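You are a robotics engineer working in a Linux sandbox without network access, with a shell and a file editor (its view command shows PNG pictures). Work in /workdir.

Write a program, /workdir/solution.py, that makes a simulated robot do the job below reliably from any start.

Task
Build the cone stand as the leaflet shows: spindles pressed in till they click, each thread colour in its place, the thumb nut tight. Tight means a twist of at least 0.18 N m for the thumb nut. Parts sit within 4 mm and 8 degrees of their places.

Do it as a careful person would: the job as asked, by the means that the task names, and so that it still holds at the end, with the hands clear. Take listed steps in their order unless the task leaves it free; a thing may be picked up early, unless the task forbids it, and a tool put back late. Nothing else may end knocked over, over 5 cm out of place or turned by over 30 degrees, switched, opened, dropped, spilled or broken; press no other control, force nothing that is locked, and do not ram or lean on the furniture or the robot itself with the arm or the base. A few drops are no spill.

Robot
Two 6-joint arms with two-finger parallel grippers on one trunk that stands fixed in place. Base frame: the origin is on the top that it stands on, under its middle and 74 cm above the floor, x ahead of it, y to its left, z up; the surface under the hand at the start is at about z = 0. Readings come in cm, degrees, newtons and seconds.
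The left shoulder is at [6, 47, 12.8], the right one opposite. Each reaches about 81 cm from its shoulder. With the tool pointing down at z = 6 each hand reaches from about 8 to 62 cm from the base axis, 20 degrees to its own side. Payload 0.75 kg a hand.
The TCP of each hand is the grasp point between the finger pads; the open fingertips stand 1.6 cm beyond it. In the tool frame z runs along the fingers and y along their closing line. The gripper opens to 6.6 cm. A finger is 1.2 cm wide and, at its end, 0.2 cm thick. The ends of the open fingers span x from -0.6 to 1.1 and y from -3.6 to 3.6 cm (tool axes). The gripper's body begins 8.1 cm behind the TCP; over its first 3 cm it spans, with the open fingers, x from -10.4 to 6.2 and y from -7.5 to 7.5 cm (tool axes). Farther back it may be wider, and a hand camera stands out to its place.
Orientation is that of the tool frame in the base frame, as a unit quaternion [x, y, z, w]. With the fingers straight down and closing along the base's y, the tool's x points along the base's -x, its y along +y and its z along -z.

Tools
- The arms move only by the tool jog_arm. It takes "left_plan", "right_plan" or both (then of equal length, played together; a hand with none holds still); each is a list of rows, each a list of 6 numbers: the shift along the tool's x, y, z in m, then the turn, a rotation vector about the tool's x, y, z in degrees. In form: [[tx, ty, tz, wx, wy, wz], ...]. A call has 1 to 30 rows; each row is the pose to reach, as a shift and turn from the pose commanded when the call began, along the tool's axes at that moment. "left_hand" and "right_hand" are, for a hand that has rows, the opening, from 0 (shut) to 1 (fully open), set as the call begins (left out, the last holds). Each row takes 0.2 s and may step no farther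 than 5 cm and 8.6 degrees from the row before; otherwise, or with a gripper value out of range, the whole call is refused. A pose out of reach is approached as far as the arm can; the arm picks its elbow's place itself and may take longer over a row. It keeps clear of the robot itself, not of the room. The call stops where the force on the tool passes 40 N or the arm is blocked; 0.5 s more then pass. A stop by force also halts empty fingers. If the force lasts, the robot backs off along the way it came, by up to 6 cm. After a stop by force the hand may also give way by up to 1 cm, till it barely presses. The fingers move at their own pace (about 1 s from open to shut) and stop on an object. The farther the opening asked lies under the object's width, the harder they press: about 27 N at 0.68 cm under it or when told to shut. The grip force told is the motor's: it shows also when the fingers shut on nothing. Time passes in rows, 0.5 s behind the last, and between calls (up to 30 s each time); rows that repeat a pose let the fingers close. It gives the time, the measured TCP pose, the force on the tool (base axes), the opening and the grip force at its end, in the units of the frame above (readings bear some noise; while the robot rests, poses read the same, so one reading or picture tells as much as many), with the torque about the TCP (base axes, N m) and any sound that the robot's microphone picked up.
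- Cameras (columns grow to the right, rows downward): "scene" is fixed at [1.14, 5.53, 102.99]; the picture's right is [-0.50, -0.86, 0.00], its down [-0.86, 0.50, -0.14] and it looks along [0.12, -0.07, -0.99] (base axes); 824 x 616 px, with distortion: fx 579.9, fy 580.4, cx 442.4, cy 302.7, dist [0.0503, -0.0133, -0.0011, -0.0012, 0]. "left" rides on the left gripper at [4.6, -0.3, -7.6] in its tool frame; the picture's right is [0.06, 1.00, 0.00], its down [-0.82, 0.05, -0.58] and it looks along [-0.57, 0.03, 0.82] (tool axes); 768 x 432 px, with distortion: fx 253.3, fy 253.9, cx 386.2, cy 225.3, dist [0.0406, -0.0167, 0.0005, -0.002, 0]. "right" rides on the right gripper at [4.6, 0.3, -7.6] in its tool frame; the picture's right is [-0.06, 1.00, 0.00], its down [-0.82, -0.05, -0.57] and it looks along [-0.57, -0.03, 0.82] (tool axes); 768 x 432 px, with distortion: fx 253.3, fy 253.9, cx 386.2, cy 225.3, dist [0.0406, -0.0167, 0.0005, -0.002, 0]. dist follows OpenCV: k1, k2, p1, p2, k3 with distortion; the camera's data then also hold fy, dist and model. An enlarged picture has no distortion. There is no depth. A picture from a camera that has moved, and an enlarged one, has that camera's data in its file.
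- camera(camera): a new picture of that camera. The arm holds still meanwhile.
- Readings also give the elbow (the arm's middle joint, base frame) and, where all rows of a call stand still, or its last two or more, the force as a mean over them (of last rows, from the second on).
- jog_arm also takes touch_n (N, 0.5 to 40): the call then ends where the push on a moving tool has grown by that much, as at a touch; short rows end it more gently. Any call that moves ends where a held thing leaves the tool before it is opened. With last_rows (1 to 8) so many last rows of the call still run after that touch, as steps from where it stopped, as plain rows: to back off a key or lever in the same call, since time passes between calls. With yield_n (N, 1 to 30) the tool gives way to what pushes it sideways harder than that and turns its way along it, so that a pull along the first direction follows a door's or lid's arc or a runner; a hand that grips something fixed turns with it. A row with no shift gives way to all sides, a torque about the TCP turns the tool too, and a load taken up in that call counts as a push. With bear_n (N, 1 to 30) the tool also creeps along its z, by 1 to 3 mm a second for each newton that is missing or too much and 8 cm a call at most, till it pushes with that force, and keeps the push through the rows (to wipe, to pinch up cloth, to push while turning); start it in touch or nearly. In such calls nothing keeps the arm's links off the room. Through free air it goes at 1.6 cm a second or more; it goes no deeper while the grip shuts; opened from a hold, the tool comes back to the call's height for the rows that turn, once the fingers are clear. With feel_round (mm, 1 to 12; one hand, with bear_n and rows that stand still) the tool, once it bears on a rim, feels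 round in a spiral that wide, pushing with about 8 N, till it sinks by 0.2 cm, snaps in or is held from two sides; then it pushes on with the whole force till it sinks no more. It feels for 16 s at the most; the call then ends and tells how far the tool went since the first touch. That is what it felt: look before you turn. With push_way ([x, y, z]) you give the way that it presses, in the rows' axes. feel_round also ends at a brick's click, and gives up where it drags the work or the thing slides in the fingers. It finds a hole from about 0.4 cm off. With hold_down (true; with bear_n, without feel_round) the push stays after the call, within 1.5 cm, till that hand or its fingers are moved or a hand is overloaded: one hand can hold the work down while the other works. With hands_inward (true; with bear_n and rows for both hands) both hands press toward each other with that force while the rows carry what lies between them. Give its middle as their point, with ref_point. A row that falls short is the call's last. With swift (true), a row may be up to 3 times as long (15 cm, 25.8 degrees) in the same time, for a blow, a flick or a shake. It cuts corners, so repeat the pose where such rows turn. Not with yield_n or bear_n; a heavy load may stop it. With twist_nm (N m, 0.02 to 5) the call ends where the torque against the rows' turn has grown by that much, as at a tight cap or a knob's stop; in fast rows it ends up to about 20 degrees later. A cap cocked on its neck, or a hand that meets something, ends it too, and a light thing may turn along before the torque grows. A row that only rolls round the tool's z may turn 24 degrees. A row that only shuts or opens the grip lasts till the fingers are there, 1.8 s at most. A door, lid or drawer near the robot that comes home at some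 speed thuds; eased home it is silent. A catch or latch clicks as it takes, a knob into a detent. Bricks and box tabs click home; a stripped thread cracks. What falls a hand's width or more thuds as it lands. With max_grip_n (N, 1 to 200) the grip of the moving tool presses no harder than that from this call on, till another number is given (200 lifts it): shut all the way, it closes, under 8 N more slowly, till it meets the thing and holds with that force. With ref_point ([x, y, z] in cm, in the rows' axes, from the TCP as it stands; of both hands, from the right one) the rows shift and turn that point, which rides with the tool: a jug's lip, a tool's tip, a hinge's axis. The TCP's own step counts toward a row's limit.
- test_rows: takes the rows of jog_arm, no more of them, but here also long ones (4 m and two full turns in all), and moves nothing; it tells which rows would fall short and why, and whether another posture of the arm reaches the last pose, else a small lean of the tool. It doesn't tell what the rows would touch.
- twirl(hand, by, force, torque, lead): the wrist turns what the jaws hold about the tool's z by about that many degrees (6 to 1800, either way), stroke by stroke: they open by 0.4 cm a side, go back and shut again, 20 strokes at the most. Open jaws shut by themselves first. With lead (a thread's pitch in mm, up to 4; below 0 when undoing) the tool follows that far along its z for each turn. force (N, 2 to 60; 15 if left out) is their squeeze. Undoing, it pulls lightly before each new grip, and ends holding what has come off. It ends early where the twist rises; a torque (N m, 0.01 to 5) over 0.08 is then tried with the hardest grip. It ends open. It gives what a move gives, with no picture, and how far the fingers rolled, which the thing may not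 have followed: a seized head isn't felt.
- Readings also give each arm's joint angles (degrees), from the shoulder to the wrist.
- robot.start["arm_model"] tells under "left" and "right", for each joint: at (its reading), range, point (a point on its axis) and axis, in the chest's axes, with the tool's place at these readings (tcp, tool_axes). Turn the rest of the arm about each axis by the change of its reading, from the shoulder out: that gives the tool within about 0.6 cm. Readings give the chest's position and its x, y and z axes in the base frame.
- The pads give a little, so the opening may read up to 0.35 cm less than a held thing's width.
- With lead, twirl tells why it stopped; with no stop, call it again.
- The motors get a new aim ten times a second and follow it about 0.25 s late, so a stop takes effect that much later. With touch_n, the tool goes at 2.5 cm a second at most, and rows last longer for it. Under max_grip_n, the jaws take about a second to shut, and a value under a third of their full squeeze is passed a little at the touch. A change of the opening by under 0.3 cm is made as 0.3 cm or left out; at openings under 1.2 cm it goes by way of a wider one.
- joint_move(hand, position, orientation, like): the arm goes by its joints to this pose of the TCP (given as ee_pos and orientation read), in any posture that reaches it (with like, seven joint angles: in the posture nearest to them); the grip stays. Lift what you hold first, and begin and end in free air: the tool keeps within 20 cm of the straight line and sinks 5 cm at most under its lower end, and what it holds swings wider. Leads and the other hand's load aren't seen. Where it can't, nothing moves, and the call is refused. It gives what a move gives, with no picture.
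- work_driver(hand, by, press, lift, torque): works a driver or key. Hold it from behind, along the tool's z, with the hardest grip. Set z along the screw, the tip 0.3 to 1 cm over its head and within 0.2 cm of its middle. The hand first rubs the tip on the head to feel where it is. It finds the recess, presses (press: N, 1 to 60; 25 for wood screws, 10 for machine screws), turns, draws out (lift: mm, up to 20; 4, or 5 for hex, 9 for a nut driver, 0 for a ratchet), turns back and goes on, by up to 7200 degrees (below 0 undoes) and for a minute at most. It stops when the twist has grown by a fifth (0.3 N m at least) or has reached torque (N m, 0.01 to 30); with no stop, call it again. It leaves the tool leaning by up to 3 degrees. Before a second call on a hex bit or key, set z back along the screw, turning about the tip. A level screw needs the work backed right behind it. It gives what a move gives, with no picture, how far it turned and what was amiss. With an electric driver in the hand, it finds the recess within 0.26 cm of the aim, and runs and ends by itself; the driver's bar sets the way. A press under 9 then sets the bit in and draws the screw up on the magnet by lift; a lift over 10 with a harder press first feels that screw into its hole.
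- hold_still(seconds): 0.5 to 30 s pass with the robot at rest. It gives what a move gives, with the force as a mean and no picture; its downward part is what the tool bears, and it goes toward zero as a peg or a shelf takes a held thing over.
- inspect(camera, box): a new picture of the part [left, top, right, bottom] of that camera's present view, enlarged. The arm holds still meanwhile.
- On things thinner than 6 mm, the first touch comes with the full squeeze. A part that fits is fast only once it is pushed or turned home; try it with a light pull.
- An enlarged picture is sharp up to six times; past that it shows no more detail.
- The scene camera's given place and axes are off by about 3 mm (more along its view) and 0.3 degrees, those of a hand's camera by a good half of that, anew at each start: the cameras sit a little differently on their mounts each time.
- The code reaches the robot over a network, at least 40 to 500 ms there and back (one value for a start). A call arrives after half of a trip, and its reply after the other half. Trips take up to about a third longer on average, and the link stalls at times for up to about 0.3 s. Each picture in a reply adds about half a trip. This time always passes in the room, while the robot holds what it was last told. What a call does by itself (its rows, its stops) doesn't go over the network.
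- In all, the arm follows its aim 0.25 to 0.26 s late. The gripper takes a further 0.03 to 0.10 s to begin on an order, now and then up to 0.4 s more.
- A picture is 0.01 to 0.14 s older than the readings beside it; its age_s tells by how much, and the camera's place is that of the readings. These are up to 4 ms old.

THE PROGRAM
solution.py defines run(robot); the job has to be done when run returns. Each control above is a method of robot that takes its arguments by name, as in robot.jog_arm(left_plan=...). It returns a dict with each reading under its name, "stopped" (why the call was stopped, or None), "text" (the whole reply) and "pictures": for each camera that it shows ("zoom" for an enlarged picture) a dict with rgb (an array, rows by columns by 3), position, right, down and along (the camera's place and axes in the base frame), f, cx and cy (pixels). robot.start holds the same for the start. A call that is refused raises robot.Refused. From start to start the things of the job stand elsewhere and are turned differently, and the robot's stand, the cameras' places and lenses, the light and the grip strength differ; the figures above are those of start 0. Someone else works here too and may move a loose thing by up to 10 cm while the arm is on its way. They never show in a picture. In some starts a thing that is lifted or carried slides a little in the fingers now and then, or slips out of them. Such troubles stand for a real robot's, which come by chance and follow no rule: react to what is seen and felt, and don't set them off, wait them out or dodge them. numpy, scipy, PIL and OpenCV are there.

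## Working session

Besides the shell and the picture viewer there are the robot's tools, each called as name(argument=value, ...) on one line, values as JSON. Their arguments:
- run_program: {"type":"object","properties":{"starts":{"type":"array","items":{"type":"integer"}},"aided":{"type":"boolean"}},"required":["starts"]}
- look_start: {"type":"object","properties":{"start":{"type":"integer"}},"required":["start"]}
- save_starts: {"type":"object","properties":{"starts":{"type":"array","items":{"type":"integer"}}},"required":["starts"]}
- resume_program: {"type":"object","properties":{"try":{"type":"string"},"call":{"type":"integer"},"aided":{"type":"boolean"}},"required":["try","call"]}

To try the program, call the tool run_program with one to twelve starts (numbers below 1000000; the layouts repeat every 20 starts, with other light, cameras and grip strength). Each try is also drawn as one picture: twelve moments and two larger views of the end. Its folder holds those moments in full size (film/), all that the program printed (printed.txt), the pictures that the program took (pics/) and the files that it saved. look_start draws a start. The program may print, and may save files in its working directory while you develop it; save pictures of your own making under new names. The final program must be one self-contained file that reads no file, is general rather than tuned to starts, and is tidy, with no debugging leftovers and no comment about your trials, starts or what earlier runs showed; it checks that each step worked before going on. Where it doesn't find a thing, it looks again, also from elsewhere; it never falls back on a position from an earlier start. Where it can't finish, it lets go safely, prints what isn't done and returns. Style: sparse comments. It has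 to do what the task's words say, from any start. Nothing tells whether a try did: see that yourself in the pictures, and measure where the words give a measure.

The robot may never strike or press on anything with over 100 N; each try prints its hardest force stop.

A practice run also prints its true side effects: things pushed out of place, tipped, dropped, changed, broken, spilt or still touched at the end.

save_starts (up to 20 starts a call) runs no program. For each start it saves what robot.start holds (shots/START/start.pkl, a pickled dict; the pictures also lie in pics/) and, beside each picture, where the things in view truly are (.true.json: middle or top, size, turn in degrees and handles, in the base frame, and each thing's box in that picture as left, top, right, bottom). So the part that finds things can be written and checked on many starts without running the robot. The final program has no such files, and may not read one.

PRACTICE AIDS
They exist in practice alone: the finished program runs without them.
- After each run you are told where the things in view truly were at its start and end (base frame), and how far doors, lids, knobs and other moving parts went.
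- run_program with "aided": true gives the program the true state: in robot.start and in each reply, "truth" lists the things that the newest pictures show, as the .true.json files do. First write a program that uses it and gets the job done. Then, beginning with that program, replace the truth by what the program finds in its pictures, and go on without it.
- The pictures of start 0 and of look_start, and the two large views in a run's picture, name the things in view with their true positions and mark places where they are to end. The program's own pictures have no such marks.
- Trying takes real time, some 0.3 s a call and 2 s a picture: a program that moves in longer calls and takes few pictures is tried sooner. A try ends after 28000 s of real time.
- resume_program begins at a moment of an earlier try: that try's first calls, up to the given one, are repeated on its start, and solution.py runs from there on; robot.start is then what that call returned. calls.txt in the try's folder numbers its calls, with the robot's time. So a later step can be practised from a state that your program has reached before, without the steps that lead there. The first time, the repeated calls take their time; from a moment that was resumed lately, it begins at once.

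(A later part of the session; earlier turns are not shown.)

```bash
cd /workdir && wc -l src/*.py && cat src/a_geo.py src/b_kinds.py
```

```text
   145 src/a_geo.py
   142 src/b_kinds.py
   189 src/c_view.py
   256 src/d_arm.py
    83 src/dev.py
   161 src/e_room.py
    88 src/f_cal.py
   191 src/g_find.py
   238 src/h_pick.py
   287 src/i_fit.py
   285 src/j_job.py
  2065 total
"""Builds the cone thread stand. Lengths are in cm, angles in degrees, poses are 4x4 matrices."""
from contextlib import contextmanager, suppress
from functools import lru_cache
from itertools import product

import cv2
import numpy as np
from scipy.optimize import least_squares
from scipy.spatial import ConvexHull
from scipy.spatial.transform import Rotation

UP = np.array([0.0, 0.0, 1.0])
norm, inv = np.linalg.norm, np.linalg.inv


class Trouble(Exception):
    """A step did not work and may be tried again."""


class Unfit(Trouble):
    """A part has to be put down and taken anew."""


class Lost(Trouble):
    """A thing is not where it was."""

    def __init__(self, thing):
        super().__init__('the %s is not where it was' % thing.name)
        self.thing = thing


# ---------------------------------------------------------------- geometry

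def unit(v):
    return np.asarray(v, float) / (norm(v, axis=-1, keepdims=True) + 1e-12)


def turn(vector):
    return Rotation.from_rotvec(vector, degrees=True).as_matrix()


def angles(R):
    return Rotation.from_matrix(R[:3, :3]).as_rotvec(degrees=True)


def pose(place=(0, 0, 0), R=None):
    T = np.eye(4)
    T[:3, 3] = place
    if R is not None:
        T[:3, :3] = R[:3, :3]
    return T


def spin(angle, axis=2):
    c, s = np.cos(np.radians(angle)), np.sin(np.radians(angle))
    i, j = (axis + 1) % 3, (axis + 2) % 3
    T = np.eye(4)
    T[i, i], T[i, j], T[j, i], T[j, j] = c, -s, s, c
    return T


def put(T, points):
    return np.asarray(points, float) @ T[:3, :3].T + T[:3, 3]


def nudge(d):
    return pose(d[:3], turn(d[3:]))


def raised(T, height):
    return pose(height * UP) @ T


def about(centre, T):
    return pose(centre) @ T @ pose(-np.asarray(centre))


def between(A, B, share):
    return pose(A[:3, 3] + share * (B[:3, 3] - A[:3, 3]), turn(share * angles(B @ inv(A))) @ A[:3, :3])


def angle_of(a, b):
    return np.degrees(np.arccos(np.clip(unit(a) @ unit(b), -1, 1)))


def tipped(a, b):
    """The least turn that takes the direction a to b."""
    return pose(R=turn(unit(np.cross(a, b)) * angle_of(a, b)))


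def heading_of(v):
    return np.degrees(np.arctan2(v[1], v[0]))


def lean(heading, tilt):
    """Tool axes that point down and lean toward the heading, with the jaws closing level."""
    return spin(heading) @ spin(180 - tilt, 1)


def box(xs, ys, zs):
    return np.array(list(product(xs, ys, zs)), float)


def lathe(*profile, sides=16):
    a = np.arange(sides) * 2 * np.pi / sides
    return np.vstack([np.c_[r * np.cos(a), r * np.sin(a), np.full(sides, z)] for z, r in profile])


class Solid:
    """A union of convex pieces."""

    def __init__(self, pieces, spacing=0.6):
        hulls = [ConvexHull(piece) for piece in pieces]
        planes = [np.unique(hull.equations.round(4), axis=0) for hull in hulls]
        self.planes = np.array([np.resize(p, (max(map(len, planes)), 4)) for p in planes])
        self.corners = np.vstack(pieces)
        self.low, self.high = self.corners.min(0), self.corners.max(0)
        self.middle = (self.low + self.high) / 2
        points = [self.corners]
        for a, b, c in np.vstack([hull.points[hull.simplices] for hull in hulls]):
            n = int(max(norm(b - a), norm(c - a), norm(c - b)) / spacing) + 1
            i, j = np.triu_indices(n + 1)
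            points.append(a + np.outer(i / n, b - a) + np.outer(1 - j / n, c - a))
        points = np.vstack(points)
        self.cloud = points[np.unique((points / spacing).round(), axis=0, return_index=True)[1]]

    def heights(self, points):
        flat = self.planes.reshape(-1, 4)
        return (points @ flat[:, :3].T + flat[:, 3]).reshape(-1, *self.planes.shape[:2])

    def distance(self, T, points, margins=0.0):
        """The least distance of the points from the solid at T, up to 3 cm."""
        points = (points - T[:3, 3]) @ T[:3, :3]
        points = points[((points > self.low - 4) & (points < self.high + 4)).all(1)]
        return np.min(self.heights(points).max(2) - margins, initial=3.0)

    def hides(self, points, eye, grown=0.0):
        """Whether the solid lies between each point and the eye."""
        a, b = self.heights(points) - grown, self.heights(eye[None]) - grown
        crossing = a / np.where(a == b, 1e-9, a - b)
        enters = np.where(a > 0, np.where(b > 0, 2, crossing), 0).max(2)
        leaves = np.where((b > 0) & (a <= 0), crossing, 1).min(2)
        return ((enters < leaves) & (b > 0).any(2)).any(1)


# ---------------------------------------------------------------- shapes
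# An edge sample is a point, its tangent, its outward direction and a sign: 1 if brighter inside, -1 if darker.

def line(a, b, out, sign=0, step=0.5):
    a, b = np.array(a, float), np.array(b, float)
    n = max(2, int(norm(b - a) / step))
    return np.hstack([a + (b - a) * (np.arange(n)[:, None] + 0.5) / n, np.tile(np.r_[unit(b - a), out, sign], (n, 1))])


def ring(centre, radius, sign=0):
    n = int(14 + 10 * radius)
    out = lathe((0, 1), sides=n)
    return np.c_[centre + radius * out, np.cross(UP, out), out, np.full(n, sign)]


def outline(corners, z, sign=0, step=0.5):
    """The sides of a level polygon, given counter-clockwise."""
    corners = [np.r_[corner, z] for corner in corners]
    return np.vstack([line(a, b, unit(np.cross(b - a, UP)), sign, step)
                      for a, b in zip(corners, corners[1:] + corners[:1])])


def rectangle(x, y, half_x, half_y):
    return [(x + i * half_x, y + j * half_y) for i, j in ((1, -1), (1, 1), (-1, 1), (-1, -1))]


def posts(corners, low, high, step=0.4):
    return np.vstack([line((*c, low), (*c, high), unit(np.r_[c - np.mean(corners, 0), 0]), 0, step) for c in corners])


class Kind:
    """A part's shape. Its origin is the middle of its foot, and z points up as it is built in."""

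    def __init__(self, pieces, edges, tone, flanks=(), spins=(0,), spacing=0.6):
        self.solid = Solid(pieces, spacing)
        self.fixed, self.flanks, self.tone = np.vstack(edges), flanks, tone
        self.spins = [spin(a) for a in spins]
        self.round = len(spins) > 4
        self.flip = about(self.solid.middle, spin(180, 0))

    def edges(self, eye):
        """The edge samples that are seen from the eye, with the outlines of round flanks."""
        found = [self.fixed]
        for z0, r0, z1, r1, sign in self.flanks:
            cosine = (r0 - (r0 - r1) / (z1 - z0) * (eye[2] - z0)) / (norm(eye[:2]) + 1e-9)
            for side in (-1, 1) if abs(cosine) < 1 else ():
                out = spin(heading_of(eye) + side * np.degrees(np.arccos(cosine)))[:3, 0]
                found.append(line(r0 * out + z0 * UP, r1 * out + z1 * UP, out, sign, 0.35))
        found = np.vstack(found)
        return found[~self.solid.hides(found[:, :3], eye, -0.02)]


MAT = 0.6
PLATE, SOCKET_TOP, SPINDLE_FOOT = 2.0, 5.4, 0.8
HOLES = [(-1.7, 7.8), (-1.7, 0.0), (-1.7, -7.8)]
SOCKET = (4.7, 0.0)
SHAFT, TENON, STUD = 20.35, 21.55, 23.1
ANY = range(0, 360, 15)

BASE = Kind([box((-6.5, 6.5), (-12, 12), (0, PLATE)), box((3.33, 6.07), (-1.37, 1.37), (PLATE, SOCKET_TOP))],
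            [outline(rectangle(0, 0, 6.5, 12), PLATE, 1, 0.6), outline(rectangle(0, 0, 6.5, 12), 0, 0, 1.2),
             outline(rectangle(*SOCKET, 1.37, 1.37), SOCKET_TOP, 0, 0.35),
             outline(rectangle(*SOCKET, 0.75, 0.75), SOCKET_TOP - 0.2, -1, 0.3),
             posts(rectangle(*SOCKET, 1.37, 1.37), PLATE, SOCKET_TOP)]
            + [ring((*hole, PLATE), 0.55, -1) for hole in HOLES], 'white', spacing=0.9)
SPINDLE = Kind([lathe((0, 0.4), (0.1, 0.5), (8.4, 0.5), (8.5, 0.4))],
               [ring((0, 0, 8.5), 0.4), ring((0, 0, 8.4), 0.5), ring((0, 0, 0.1), 0.5)],
               'steel', [(0.1, 0.5, 8.4, 0.5, 0)], ANY, 0.4)
PAD = Kind([lathe((0, 2.8), (1, 2.8), sides=24)],
           [ring((0, 0, 1), 2.8), ring((0, 0, 0), 2.8), ring((0, 0, 1), 0.6, -1)], 'white', (), ANY)
HOLDER = Kind([lathe((0, 1.9), (0.3, 1.9), (4.5, 1.2))],
              [ring((0, 0, 0), 1.9, -1), ring((0, 0, 4.5), 1.2), ring((0, 0, 4.5), 0.58)],
              'black', [(0.3, 1.9, 4.5, 1.2, -1)], ANY)
CONES = [Kind([lathe((0, 2.68), (0.7, 2.68), (7.9, 2.1), (8.5, 1.75)), lathe((8.5, 1.25), (9.6, 1.13))],
              [ring((0, 0, 0), 2.68), ring((0, 0, 9.6), 1.13, 1), ring((0, 0, 9.6), 0.9, -1)],
              tone, [(0.7, 2.68, 7.9, 2.1, 0)], ANY) for tone in ('red', 'yellow', 'blue')]
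MAST = Kind([box((-0.7, 0.7), (-0.7, 0.7), (0, SHAFT)), box((-0.5, 0.5), (-0.5, 0.5), (SHAFT, TENON)),
             lathe((TENON, 0.28), (STUD, 0.28))],
            [posts(rectangle(0, 0, 0.7, 0.7), 0, SHAFT, 0.7), outline(rectangle(0, 0, 0.7, 0.7), 0, 0, 0.25),
             outline(rectangle(0, 0, 0.7, 0.7), SHAFT, 0, 0.25), posts(rectangle(0, 0, 0.5, 0.5), SHAFT, TENON, 0.3),
             outline(rectangle(0, 0, 0.5, 0.5), TENON, 0, 0.3), ring((0, 0, STUD), 0.22)],
            'steel', [(TENON, 0.28, STUD, 0.28, 0)], (0, 90, 180, 270), 0.5)
BAR_RIM = [(1.3, -1.3), (1.3, 1.3), (-1.3, 1.3), (-1.3, 0.65), (-5.5, 0.65), (-5.5, 9), (-7.3, 9),
           (-7.3, -9), (-5.5, -9), (-5.5, -0.65), (-1.3, -0.65), (-1.3, -1.3)]
BAR = Kind([put(spin(a), box((0.54, 1.3), (-1.3, 1.3), (0, 1.2))) for a in (0, 90, 180, 270)]
           + [box((-5.5, -1.3), (-0.65, 0.65), (0, 1.2)), box((-7.3, -5.5), (-9, 9), (0, 1.2))],
           [outline(BAR_RIM, 1.2), outline(BAR_RIM, 0, 0, 0.8), outline(rectangle(0, 0, 0.54, 0.54), 1.2, 0, 0.25)], 'teal')
NUT = Kind([lathe((0, 0.85), (0.48, 0.85)), lathe((0.48, 1.23), (0.58, 1.29), (1.4, 1.29), (1.5, 1.2))],
           [ring((0, 0, 0), 0.85, -1), ring((0, 0, 0.48), 1.23), ring((0, 0, 1.5), 1.2), ring((0, 0, 1.5), 0.41)],
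           'black', [(0.58, 1.29, 1.4, 1.29, -1)], ANY)
BLOCK = Kind([box((-2.75, 2.75), (-7.3, 7.3), (0, 2.4))],
             [outline(rectangle(0, 0, 2.75, 7.3), 2.4), outline(rectangle(0, 0, 2.75, 7.3), 0)], 'wood', spacing=0.9)
BOARD = Kind([box((-16.5, 16.5), (-32, 32), (0, MAT))], [outline(rectangle(0, 0, 16.5, 32), MAT, 0, 1.5)], 'grey', spacing=9)
SLOPE = spin(-60, 1)
LEAFLET = Kind([put(SLOPE, box((0, 30), (-21, 21), (-0.4, 0)))],
               [line(put(SLOPE, a), put(SLOPE, b), SLOPE[:3, :3] @ out, 1, 1.0) for a, b, out in (
                   ((0, -21, 0), (0, 21, 0), (-1, 0, 0)), ((0, 21, 0), (30, 21, 0), (0, 1, 0)),
                   ((0, -21, 0), (30, -21, 0), (0, -1, 0)), ((30, -21, 0), (30, 21, 0), (1, 0, 0)))], 'white', spacing=1.2)

TRUNK = Solid([lathe((0, 4.6), (8, 4.6)), lathe((8, 3.2), (13, 3.2)), put(pose(9 * UP) @ spin(-19, 1), lathe((0, 2.5), (52, 2.5)))], 1.2)
ARM_FOOT = Solid([lathe((0, 9), (8, 9)), lathe((8, 7.5), (18, 7.5))], 1.5)
LIMB = Solid([lathe((0, 3.5), (31, 3.5), sides=6)], 30)
RESTS = Solid([box((11.7, 15.3), (y - 0.5, y + 0.5), (MAT, 1.3)) for y in (-6.5, 6.5)])
CLUTTER = Solid([box((-12, 20), (-60, -40), (0, 8))], 1.5)  # the table past the mat's right end is not free
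FINGER = np.array([(x, y, z) for z, xs, ys in ((1.6, (-0.1, 1.1), (0, 0.25)), (-1, (-1.1, 1.55), (0.15, 1.4)),
                                               (-5.3, (-2.9, 2.9), (0.6, 2.4)), (-7.7, (-2.9, 2.9), (0.6, 2.4)))
                   for x, y in product(xs, ys)])
HAND_MARGINS = np.array([0, 0, 0.25, 0.4, 0.6, 0.6])


@lru_cache(None)
def hand_solid(gap):
    fingers = [(FINGER + (0, gap / 2, 0)) * (1, side, 1) for side in (-1, 1)]
    return Solid(fingers + [box((-3, 3), (-7.5, 7.5), (-11, -7.7)), box((3, 6.3), (-1.6, 1.6), (-12, -7.7)),
                            box((-11.5, -3), (-2.3, 2.3), (-14, -9.4)), box((-3.5, 3.5), (-3.5, 3.5), (-23, -11))], 1.5)


def finger_edges(gap):
    y = gap / 2
    return np.vstack([edge for s in (-1, 1) for edge in (
        line((1.01, s * (y + 0.18), 1.19), (1.51, s * (y + 1.38), -1.41), (1, s, 0), -1, 0.18),
        line((0.81, s * (y - 0.03), 1.69), (-0.09, s * (y - 0.03), 1.69), (0, -s, 0), -1, 0.11),
        line((-0.29, s * (y + 0.03), 1.19), (-2.31, s * (y + 0.58), -4.41), (0, -s, 0), -1, 0.25))])


class Thing:
    def __init__(self, name, kind, T, carrier=None):
        self.name, self.kind, self.T, self.carrier = name, kind, T, carrier

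    @property
    def middle(self):
        return put(self.T, self.kind.solid.middle)

    @property
    def corners(self):
        return put(self.T, self.kind.solid.corners)

    def beyond(self, points):
        """How far the points lie outside the rim, along x and along y."""
        return abs(put(inv(self.T), points)[..., :2]) - self.kind.solid.high[:2]
```

```bash
cd /workdir && cat src/d_arm.py src/e_room.py
```

```text
# ---------------------------------------------------------------- arms

UPPER_ARM, ELBOW_BEND, FOREARM, WRIST = 30.6, 11.23, 30.0, 19.97
LOWEST = np.array([-76, -100, 20, -165, 14, -170])  # the waist stops short of the robot's own body
HIGHEST = np.array([76, 66, 172, 165, 121, 170])
FRICTION = np.array([0.27, 0.55, 0.45, 0.06, 0.08, 0.2])
UNFELT = np.array([0.04, 0.05, 0.06, 0.03, 0.03, 0.2])
GIVE = np.array([0, 0.19, 0.28, 0, 0, 0])  # degrees for each N m
WIDEST = 6.6
LEEWAY = 6.3  # how far the upper arm may lean out toward the wall on the right


def wrist_point(u):
    """The wrist's distance from the waist's axis and its height over the shoulder."""
    a, b = np.radians([u[1] + ELBOW_BEND, u[1] + u[2]])
    return UPPER_ARM * np.sin(a) + FOREARM * np.sin(b), UPPER_ARM * np.cos(a) + FOREARM * np.cos(b)


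def fold(out, up):
    """Shoulder and elbow angles that put the wrist there."""
    bend = np.arccos(np.clip((out ** 2 + up ** 2 - UPPER_ARM ** 2 - FOREARM ** 2) / (2 * UPPER_ARM * FOREARM), -1, 1))
    rise = np.arctan2(out, up) - np.arctan2(FOREARM * np.sin(bend), UPPER_ARM + FOREARM * np.cos(bend))
    return np.degrees(rise) - ELBOW_BEND, np.degrees(bend) + ELBOW_BEND


class Arm:
    """Keeps the joint readings u, and a model of where the tool truly is for them."""

    def __init__(self, robot, name):
        self.robot, self.name = robot, name
        self.side = 1 if name == 'left' else -1
        self.shoulder = np.add(robot.start['chest position'], (6, 47 * self.side, 0))
        self.offsets, self.shift, self.fix = np.zeros(6), np.zeros(3), np.eye(4)
        self.slack = np.zeros(6)
        self.held = self.grasp = self.width = self.pushed = None
        self.clicked = False
        self.leeway = LEEWAY if name == 'right' else 40
        self.failures = []  # postures at which something went wrong
        self.read(robot.start)
        self.lens = View(robot.start['pictures'][name])
        self.told_mount = inv(self.forward(self.u)) @ self.lens.T
        self.mount = self.told_mount.copy()
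        self.home = np.array([-12 * self.side, -25, 105, 0, 85, 0.0])

    def forward(self, u):
        out, up = wrist_point(u)
        R = spin(u[0]) @ spin(u[1] + u[2], 1) @ spin(u[3]) @ spin(u[4], 1) @ spin(u[5])
        return pose(self.shoulder + put(spin(u[0]), (out, 0, up)) + WRIST * R[:3, 2], R)

    def inverse(self, T):
        wrist = T[:3, 3] - WRIST * T[:3, 2] - self.shoulder
        waist, (shoulder, elbow) = heading_of(wrist), fold(norm(wrist[:2]), wrist[2])
        M = spin(-shoulder - elbow, 1) @ spin(-waist) @ T
        return np.array([waist, shoulder, elbow, heading_of(M[:2, 2]), angle_of(M[:3, 2], UP),
                         heading_of((-M[2, 0], M[2, 1]))])

    def tool_at(self, u):
        return pose(self.shift) @ self.forward(u + self.offsets) @ self.fix

    def joints_for(self, T):
        return self.inverse(pose(-self.shift) @ T @ inv(self.fix)) - self.offsets

    @property
    def tool(self):
        return self.tool_at(self.u)

    def elbow_room(self, u):
        return self.leeway + UPPER_ARM * np.sin(np.radians(u + self.offsets)[:2]).prod()

    def reaches(self, u):
        return (u > LOWEST).all() and (u < HIGHEST).all() and u[2] + self.offsets[2] > ELBOW_BEND + 5 and self.elbow_room(u) > 0

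    def strain(self, T):
        """How awkward the posture for T is; infinite out of reach."""
        u = self.joints_for(T)
        if not self.reaches(u):
            return np.inf
        spare = np.r_[np.minimum(u - LOWEST, HIGHEST - u), 2 * self.elbow_room(u)]
        cramps = np.r_[(62 - u[2]) / 14, (35 - u[4]) / 20, 1.4 - spare / (3, 4, 8, 8, 5, 8, 3)]
        failed = sum(abs(u - other).max() < 12 for other in self.failures)
        return (np.maximum(cramps, 0) ** 2).sum() + (u[3] / 90) ** 2 + (u[5] / 120) ** 2 + 3 * failed

    def bones(self, u):
        """Points along the middle of the upper arm and the forearm."""
        a = np.radians(u[1] + ELBOW_BEND)
        elbow = UPPER_ARM * np.array([np.sin(a), 0, np.cos(a)])
        out, up = wrist_point(u)
        return self.shoulder + put(spin(u[0]), np.r_[np.linspace(elbow / 2, elbow, 4), np.linspace(elbow, (out, 0, up), 9)])

    def read(self, reply):
        self.reply = reply
        self.u = self.inverse(pose(reply[self.name + '_ee_pos'],
                                   Rotation.from_quat(reply[self.name + '_orientation']).as_matrix()))
        self.gap = reply[self.name + '_finger_gap']
        self.force, self.squeeze = np.array(reply[self.name + '_contact_force']), reply[self.name + '_grasp_force']
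        self.clicked |= any(sound in reply.get('text', '') for sound in ('snap', 'click'))
        self.follow()

    def follow(self):
        if self.held:
            self.held.T = self.tool @ inv(self.grasp)

    def aim(self, u, slack):
        """The command that brings the soft joints to rest at u, given the way each last turned."""
        return self.forward(u + np.array([0, -0.02 * wrist_point(u)[0], -0.58, 0, -0.12, 0]) + FRICTION * slack)

    def rows(self, path):
        """Rows for as much of the path as one call takes, and the way each joint has last turned at its postures."""
        rest, slack = self.u if self.pushed is None else self.pushed, self.slack
        back = inv(self.aim(rest, slack))
        poses, slacks = [np.eye(4)], []
        for u in path:
            turning = abs(u - rest) > UNFELT
            rest, slack = np.where(turning, u, rest), np.where(turning, np.sign(u - rest), slack)
            A, B = poses[-1], back @ self.aim(rest, slack)
            count = int(max(norm((B - A)[:3, 3]) / 4.9, norm(angles(inv(A) @ B)) / 8.5)) + 1
            if len(poses) + count > 31:
                break
            poses += [between(A, B, (k + 1) / count) for k in range(count)]
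            slacks.append(slack)
        return [(T[:3, 3] / 100).tolist() + angles(T).tolist() for T in poses[1:]], slacks

    def play(self, path, gap=None, touching=False, **options):
        """Runs through the joint readings of the path; says why if it was stopped.

        A touching tool may end short of the path's end, and the next move sets out from that end.
        """
        if gap is not None:
            options[self.name + '_hand'] = float(np.clip(gap / WIDEST, 0, 1))
        while len(path):
            rows, slacks = self.rows(path)
            part, path = np.split(np.array(path), [len(slacks)])
            before = self.u, self.slack  #dev
            try:
                self.read(self.robot.jog_arm(**{self.name + '_plan': rows}, **options))
            except self.robot.Refused as error:
                raise Trouble('a move was refused: %s' % error)
            DEV.keep('moves', (self.name, before, part, slacks[-1], self.u, options, {k: v for k, v in self.reply.items() if k != 'pictures'}))  #dev
            DEV.heard(self)  #dev
            stopped = self.reply['stopped']
            self.slack = slacks[norm(part - self.u, axis=1).argmin() if stopped else -1]
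            self.pushed = part[-1] if touching and not stopped else None
            if self.held and (self.gap < 0.6 or 'left the tool' in str(stopped)):
                raise self.dropped()
            if stopped:
                return stopped

    def dropped(self):
        thing, self.held = self.held, None
        thing.T = raised(thing.T, MAT - thing.corners[:, 2].min())
        return Lost(thing)

    def paced(self, at, pace):
        """Rows along the joint path at(0..1), about pace cm apart, that ease in and out."""
        shares = np.linspace(0, 1, 41)
        poses = [self.forward(at(s)) for s in shares]
        steps = [max(norm(A[:3, 3] - B[:3, 3]), 0.5 * norm(angles(inv(A) @ B))) + 1e-6 for A, B in zip(poses, poses[1:])]
        count = int(sum(steps) / pace * 1.2) + 2
        eased = np.cumsum(np.minimum(np.minimum(np.arange(count) + 1, (count - np.arange(count)) ** 1.5 / 2), 2.5))
        eased = np.interp(eased / eased[-1] * sum(steps), np.r_[0, np.cumsum(steps)], shares)
        return [at(s) for s in eased]

    def straight(self, T, pace=1.5):
        start = self.tool
        return self.paced(lambda share: self.joints_for(between(start, T, share)), pace)

    def slide(self, T, pace=1.5, **options):
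        path = self.straight(T, pace)
        if not all((u > LOWEST - 5).all() and (u < HIGHEST + 4).all() for u in path):
            raise Trouble('a straight move is out of reach')
        return self.play(path, **options)

    def rates(self, point):
        """How a point of the tool shifts and how the tool turns for a degree of each joint."""
        T = self.tool
        moved = [self.tool_at(self.u + step) for step in 0.1 * np.eye(6)]
        return np.array([np.r_[put(M, point) - put(T, point), angles(M @ inv(T))] for M in moved]).T / 0.1

    def steered(self, T, point):
        """Readings that put a point of the tool where it is at T, if possible without the sticky waist and elbow."""
        miss = np.r_[put(T, point) - put(self.tool, point), angles(T @ inv(self.tool))]
        rates, weights = self.rates(point) * (0, 1, 0, 1, 1, 1), np.repeat((200, 1), 3)
        step = np.linalg.lstsq(rates * weights[:, None], miss * weights, rcond=None)[0]
        return self.u + step if norm((miss - rates @ step)[3:]) < 2 else self.joints_for(T)

    def trim(self, T, point, within=0.1, tries=2):
        """Brings a point of the tool onto its place at T, in height only roughly."""
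        for _ in range(tries):
            miss = put(T, point) - put(self.tool, point)
            DEV.note('  trim', miss, angles(T @ inv(self.tool)))  #dev
            if norm(miss[:2]) < within and abs(miss[2]) < 0.2:
                break
            self.play([self.steered(raised(T, -miss[2] * (abs(miss[2]) < 0.2)), point)] * 2)

    def creep(self, T, point):
        """A short step toward T that adds to the push of the steps before it."""
        start = self.u if self.pushed is None else self.pushed
        self.play([start + self.steered(T, point) - self.u] * 2, touching=True)

    def relax(self):
        if self.pushed is not None:
            self.play(np.linspace(self.pushed, self.u, 3)[1:])

    def bear(self, T, point, newtons):
        """Presses straight down with a point of the tool, which keeps its place at T but for the height."""
        u = self.joints_for(raised(T, put(self.tool, point)[2] - put(T, point)[2]))
        u = u - GIVE * newtons * np.degrees(self.rates(point)[2]) / 100
        self.play(np.linspace(self.u if self.pushed is None else self.pushed, u, 4)[1:], touching=True)

    def jaws(self, gap, **options):
        touching = self.pushed is not None
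        self.play([self.pushed if touching else self.u] * 3, gap, touching, **options)

    def trust(self, view):
        """Corrects the model by the true pose of the camera in its latest view."""
        self.fix = self.fix @ inv(self.tool) @ view.T @ inv(self.mount)
        self.follow()

    def screens(self):
        upper = pose(self.shoulder) @ spin(self.u[0]) @ spin(self.u[1] + ELBOW_BEND, 1)
        lower = upper @ pose(UPPER_ARM * UP) @ spin(self.u[2] - ELBOW_BEND, 1)
        return [(hand_solid(round(self.gap, 1)), self.tool, 0.25), (LIMB, upper, 0), (LIMB, lower, 0)]

    def cloud(self):
        sleeve = lathe((-3, 3), (0, 4.5), (3, 3), sides=6)
        return np.vstack([put(self.tool, hand_solid(round(self.gap)).cloud), (self.bones(self.u)[:, None] + sleeve).reshape(-1, 3)])

    @property
    def load(self):
        return self.held and (self.held.kind.solid, self.grasp)

    def look(self, points=None):
        """A picture by the hand's camera, enlarged round the points if there are any."""
        self.lens.T = self.tool @ self.mount
        frame = None if points is None else zoom_box(self.lens, points)
        if frame:
            reply = self.robot.inspect(camera=self.name, box=frame)
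        else:
            reply = self.robot.camera(camera=self.name)
        DEV.truth = reply.get('truth', [])  #dev
        view = View(reply['pictures']['zoom' if frame else self.name])
        self.u = self.inverse(view.T @ inv(self.told_mount))
        self.follow()
        view.T, view.mount, view.hand = self.tool @ self.mount, self.mount, hand_solid(round(self.gap, 1))
        return view


def zoom_box(view, points):
    uv = np.clip(view.project(points), 0, view.size)
    half = np.maximum((uv.max(0) - uv.min(0)) / 2, view.size / 9)
    half = view.size * (half / view.size).max()
    if half[0] < 0.42 * view.size[0]:
        centre = np.clip((uv.max(0) + uv.min(0)) / 2, half, view.size - half)
        return [int(v) for v in np.r_[centre - half, centre + half]]


# ---------------------------------------------------------------- the room and ways through it

SWEEP = np.array([1, 1, 1, 0.5, 0.5, 0.4])


def explore(start, goal, advance):
    """Grows a tree of free moves from each end, toward random postures, till they meet. Gives waypoints or None."""
    random, trees = np.random.default_rng(), ([[start]], [[goal]])
    low, high = np.maximum(np.minimum(start, goal) - 35, LOWEST), np.minimum(np.maximum(start, goal) + 35, HIGHEST)
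    for count in range(500):
        target, tips = random.uniform(low, high), [None, None]
        for side in (count % 2, 1 - count % 2):
            near = min(trees[side], key=lambda branch: norm((branch[-1] - target) * SWEEP))
            target = advance(near[-1], target)
            tips[side] = near + [target]
            trees[side].append(tips[side])
        if np.allclose(tips[0][-1], tips[1][-1]):
            way, short = tips[0] + tips[1][-2::-1], [start]
            while len(way) > 1:
                way = way[next((k for k in range(len(way) - 1, 1, -1) if np.allclose(advance(way[0], way[k]), way[k])), 1):]
                short.append(way[0])
            DEV.note('  explored', count, len(short))  #dev
            return short


class Room:
    """The arms and everything they must keep clear of."""

    def __init__(self, robot):
        self.robot = robot
        self.arms = [Arm(robot, 'left'), Arm(robot, 'right')]
        self.things, self.mat = [], None
        self.misses = []  # kinds and places at which a close look found nothing
        self.scene_shift = np.zeros(3)
        self.furniture = [(TRUNK, np.eye(4))] + [(ARM_FOOT, pose(arm.shoulder * (1, 1, 0))) for arm in self.arms]

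    def other(self, arm):
        return self.arms[arm is self.arms[0]]

    def all(self, kind):
        return [thing for thing in self.things if thing.kind is kind]

    @property
    def base(self):
        return self.all(BASE)[0]

    def riders(self, carrier):
        return [each for thing in self.things if thing.carrier is carrier for each in [thing] + self.riders(thing)]

    def loose(self, kind):
        return [thing for thing in self.all(kind) if thing not in self.riders(self.base)]

    def move(self, thing, T):
        change = T @ inv(thing.T)
        for each in [thing] + self.riders(thing):
            each.T = change @ each.T

    def floors(self, point):
        """The heights of what a part over the point may rest on: the mat, the bare table or the base."""
        off_mat, off_base = self.mat.beyond(point).max(), self.base.beyond(point).max()
        return [MAT] * (off_mat < 1 and off_base > -1) + [0] * (off_mat > 0.5) + [MAT + PLATE] * (off_base < 0.5)

    def scene(self):
        reply = self.robot.camera(camera='scene')
        DEV.truth = reply.get('truth', [])  #dev
        view = View(reply['pictures']['scene'])
        view.T = pose(self.scene_shift) @ view.T
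        return view

    def screens(self, but=()):
        return ([(thing.kind.solid, thing.T, 0.1) for thing in self.things if thing not in but]
                + [screen for arm in self.arms if arm not in but for screen in arm.screens()] + [(TRUNK, np.eye(4), 0.3)])

    def solids(self, but=()):
        solids = self.furniture + [(thing.kind.solid, thing.T) for thing in self.things if thing not in but]
        if self.mat:
            invaded = CLUTTER.distance(self.mat.T, np.array([thing.middle for thing in self.things])) < 3
            solids += [(RESTS, self.mat.T)] + [(CLUTTER, self.mat.T)] * (not invaded)
        return solids

    def taken(self, point, but=()):
        return any(solid.distance(T, point[None]) < 0.3 for solid, T in self.solids(but) if solid not in (RESTS, CLUTTER))

    def cloud(self, arm=None, but=()):
        """Surface points of all things, and of the arm that is not this one."""
        points = [put(T, solid.cloud) for solid, T in self.solids(but)]
        return np.vstack(points + [self.other(arm).cloud()] if arm else points)

    def clearance(self, arm, u, gap, cloud, load=None, floor=MAT):
        """The room left round the arm at u, and round its load: a solid with the tool's pose in its frame."""
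        T, hand = arm.tool_at(u), hand_solid(round(gap, 1))
        heights = put(T, hand.corners)[:, 2] - floor
        high = cloud[cloud[:, 2] > 9]
        room = [hand.distance(T, cloud, HAND_MARGINS), heights[2 * len(FINGER):].min() - 1,
                heights.min() + 0.6, arm.elbow_room(u) + 2.2, norm(high[:, None] - arm.bones(u)[-6:], axis=2).min() - 4.5]
        if load:
            solid, at = load[0], T @ inv(load[1])
            room += [solid.distance(at, cloud), put(at, solid.corners)[:, 2].min() - floor]
        return min(room)

    def route(self, arm, goal):
        """Joint waypoints to the goal: up, over and down as low as leaves room, else any way round."""
        cloud, start = self.cloud(arm, [arm.held]), arm.u
        ends = [(arm.forward(u)[:3, 3], self.clearance(arm, u, arm.gap, cloud, arm.load)) for u in (start, goal)]

        def lifted(u, height, farthest):
            out = min(wrist_point(u)[0], farthest, np.sqrt(max(59.5 ** 2 - height ** 2, 0)))
            while arm.elbow_room(np.r_[u[0], fold(out, height)]) < 0.5:
                out += 1
            shift = put(spin(u[0]), (out - wrist_point(u)[0], 0, height - wrist_point(u)[1]))
            return np.clip(arm.inverse(pose(shift) @ arm.forward(u)), LOWEST, HIGHEST)

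        def advance(a, b, room):
            """The last posture on the way from a to b that leaves the room, or near the ends nearly as much as they do."""
            for u in np.linspace(a, b, int(abs((b - a) * SWEEP).max() / 1.6) + 2)[1:]:
                wanted = min(room, *(spare - 0.3 + 0.05 * room * norm(arm.forward(u)[:3, 3] - end) for end, spare in ends))
                if self.clearance(arm, u, arm.gap, cloud, arm.load) < wanted or wrist_point(u)[1] > 52:
                    break
                a = u
            return a

        ways = [[start, goal]]
        for farthest, rise in [(60, rise) for rise in (0, 3, 7, 12, 18)] + [(38, rise) for rise in (3, 10, 20)]:
            height = min(max(wrist_point(u)[1] for u in (start, goal)) + rise, 48)
            ways.append([start] + [lifted(u, height, out) for u, out in (
                (start, 60), (start, farthest), (goal, farthest), (goal, 60))] + [goal])
        for room, way in product((2.4, 1.6), ways):
            if all(np.allclose(advance(a, b, room), b) for a, b in zip(way, way[1:])):
                return way
        DEV.note('explore', np.array([e[1] for e in ends]))  #dev
        return explore(start, goal, lambda a, b: advance(a, b, 1.6))

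    def travel(self, arm, goal, gap=None, alone=False):
        """Moves through free air to a tool pose or to joint readings. An idle arm in the way is parked first."""
        if np.shape(goal) == (4, 4):
            if norm(goal[:3, 3] - arm.tool[:3, 3]) > 8:
                arm.fix = np.eye(4)
            goal = arm.joints_for(goal)
        other = self.other(arm)
        alone = alone or other.held or other.pushed is not None
        if not alone and self.clearance(arm, goal, WIDEST, other.cloud(), arm.load, -9) < 2:
            self.park(other, True)
        way = self.route(arm, goal)
        if way is None and not alone and self.park(other, True):
            way = self.route(arm, goal)
        if way is None:
            raise Trouble('no free way for the %s arm' % arm.name)
        way = np.array(way)
        along = np.r_[0, np.cumsum(norm(np.diff(way, axis=0), axis=1) + 1e-6)]
        path = arm.paced(lambda s: np.array([np.interp(s * along[-1], along, joint) for joint in way.T]), 3.0)
        stopped = arm.play(path, gap)
        if stopped or norm(arm.forward(arm.u)[:3, 3] - arm.forward(goal)[:3, 3]) > 2:
            DEV.note('travel', arm.reply['text'])  #dev
            raise Trouble('the %s arm did not get there: %s' % (arm.name, stopped))

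    def park(self, arm, alone=False):
        if abs(arm.u - arm.home).max() > 5:
            self.travel(arm, arm.home, alone=alone)
            return True
```

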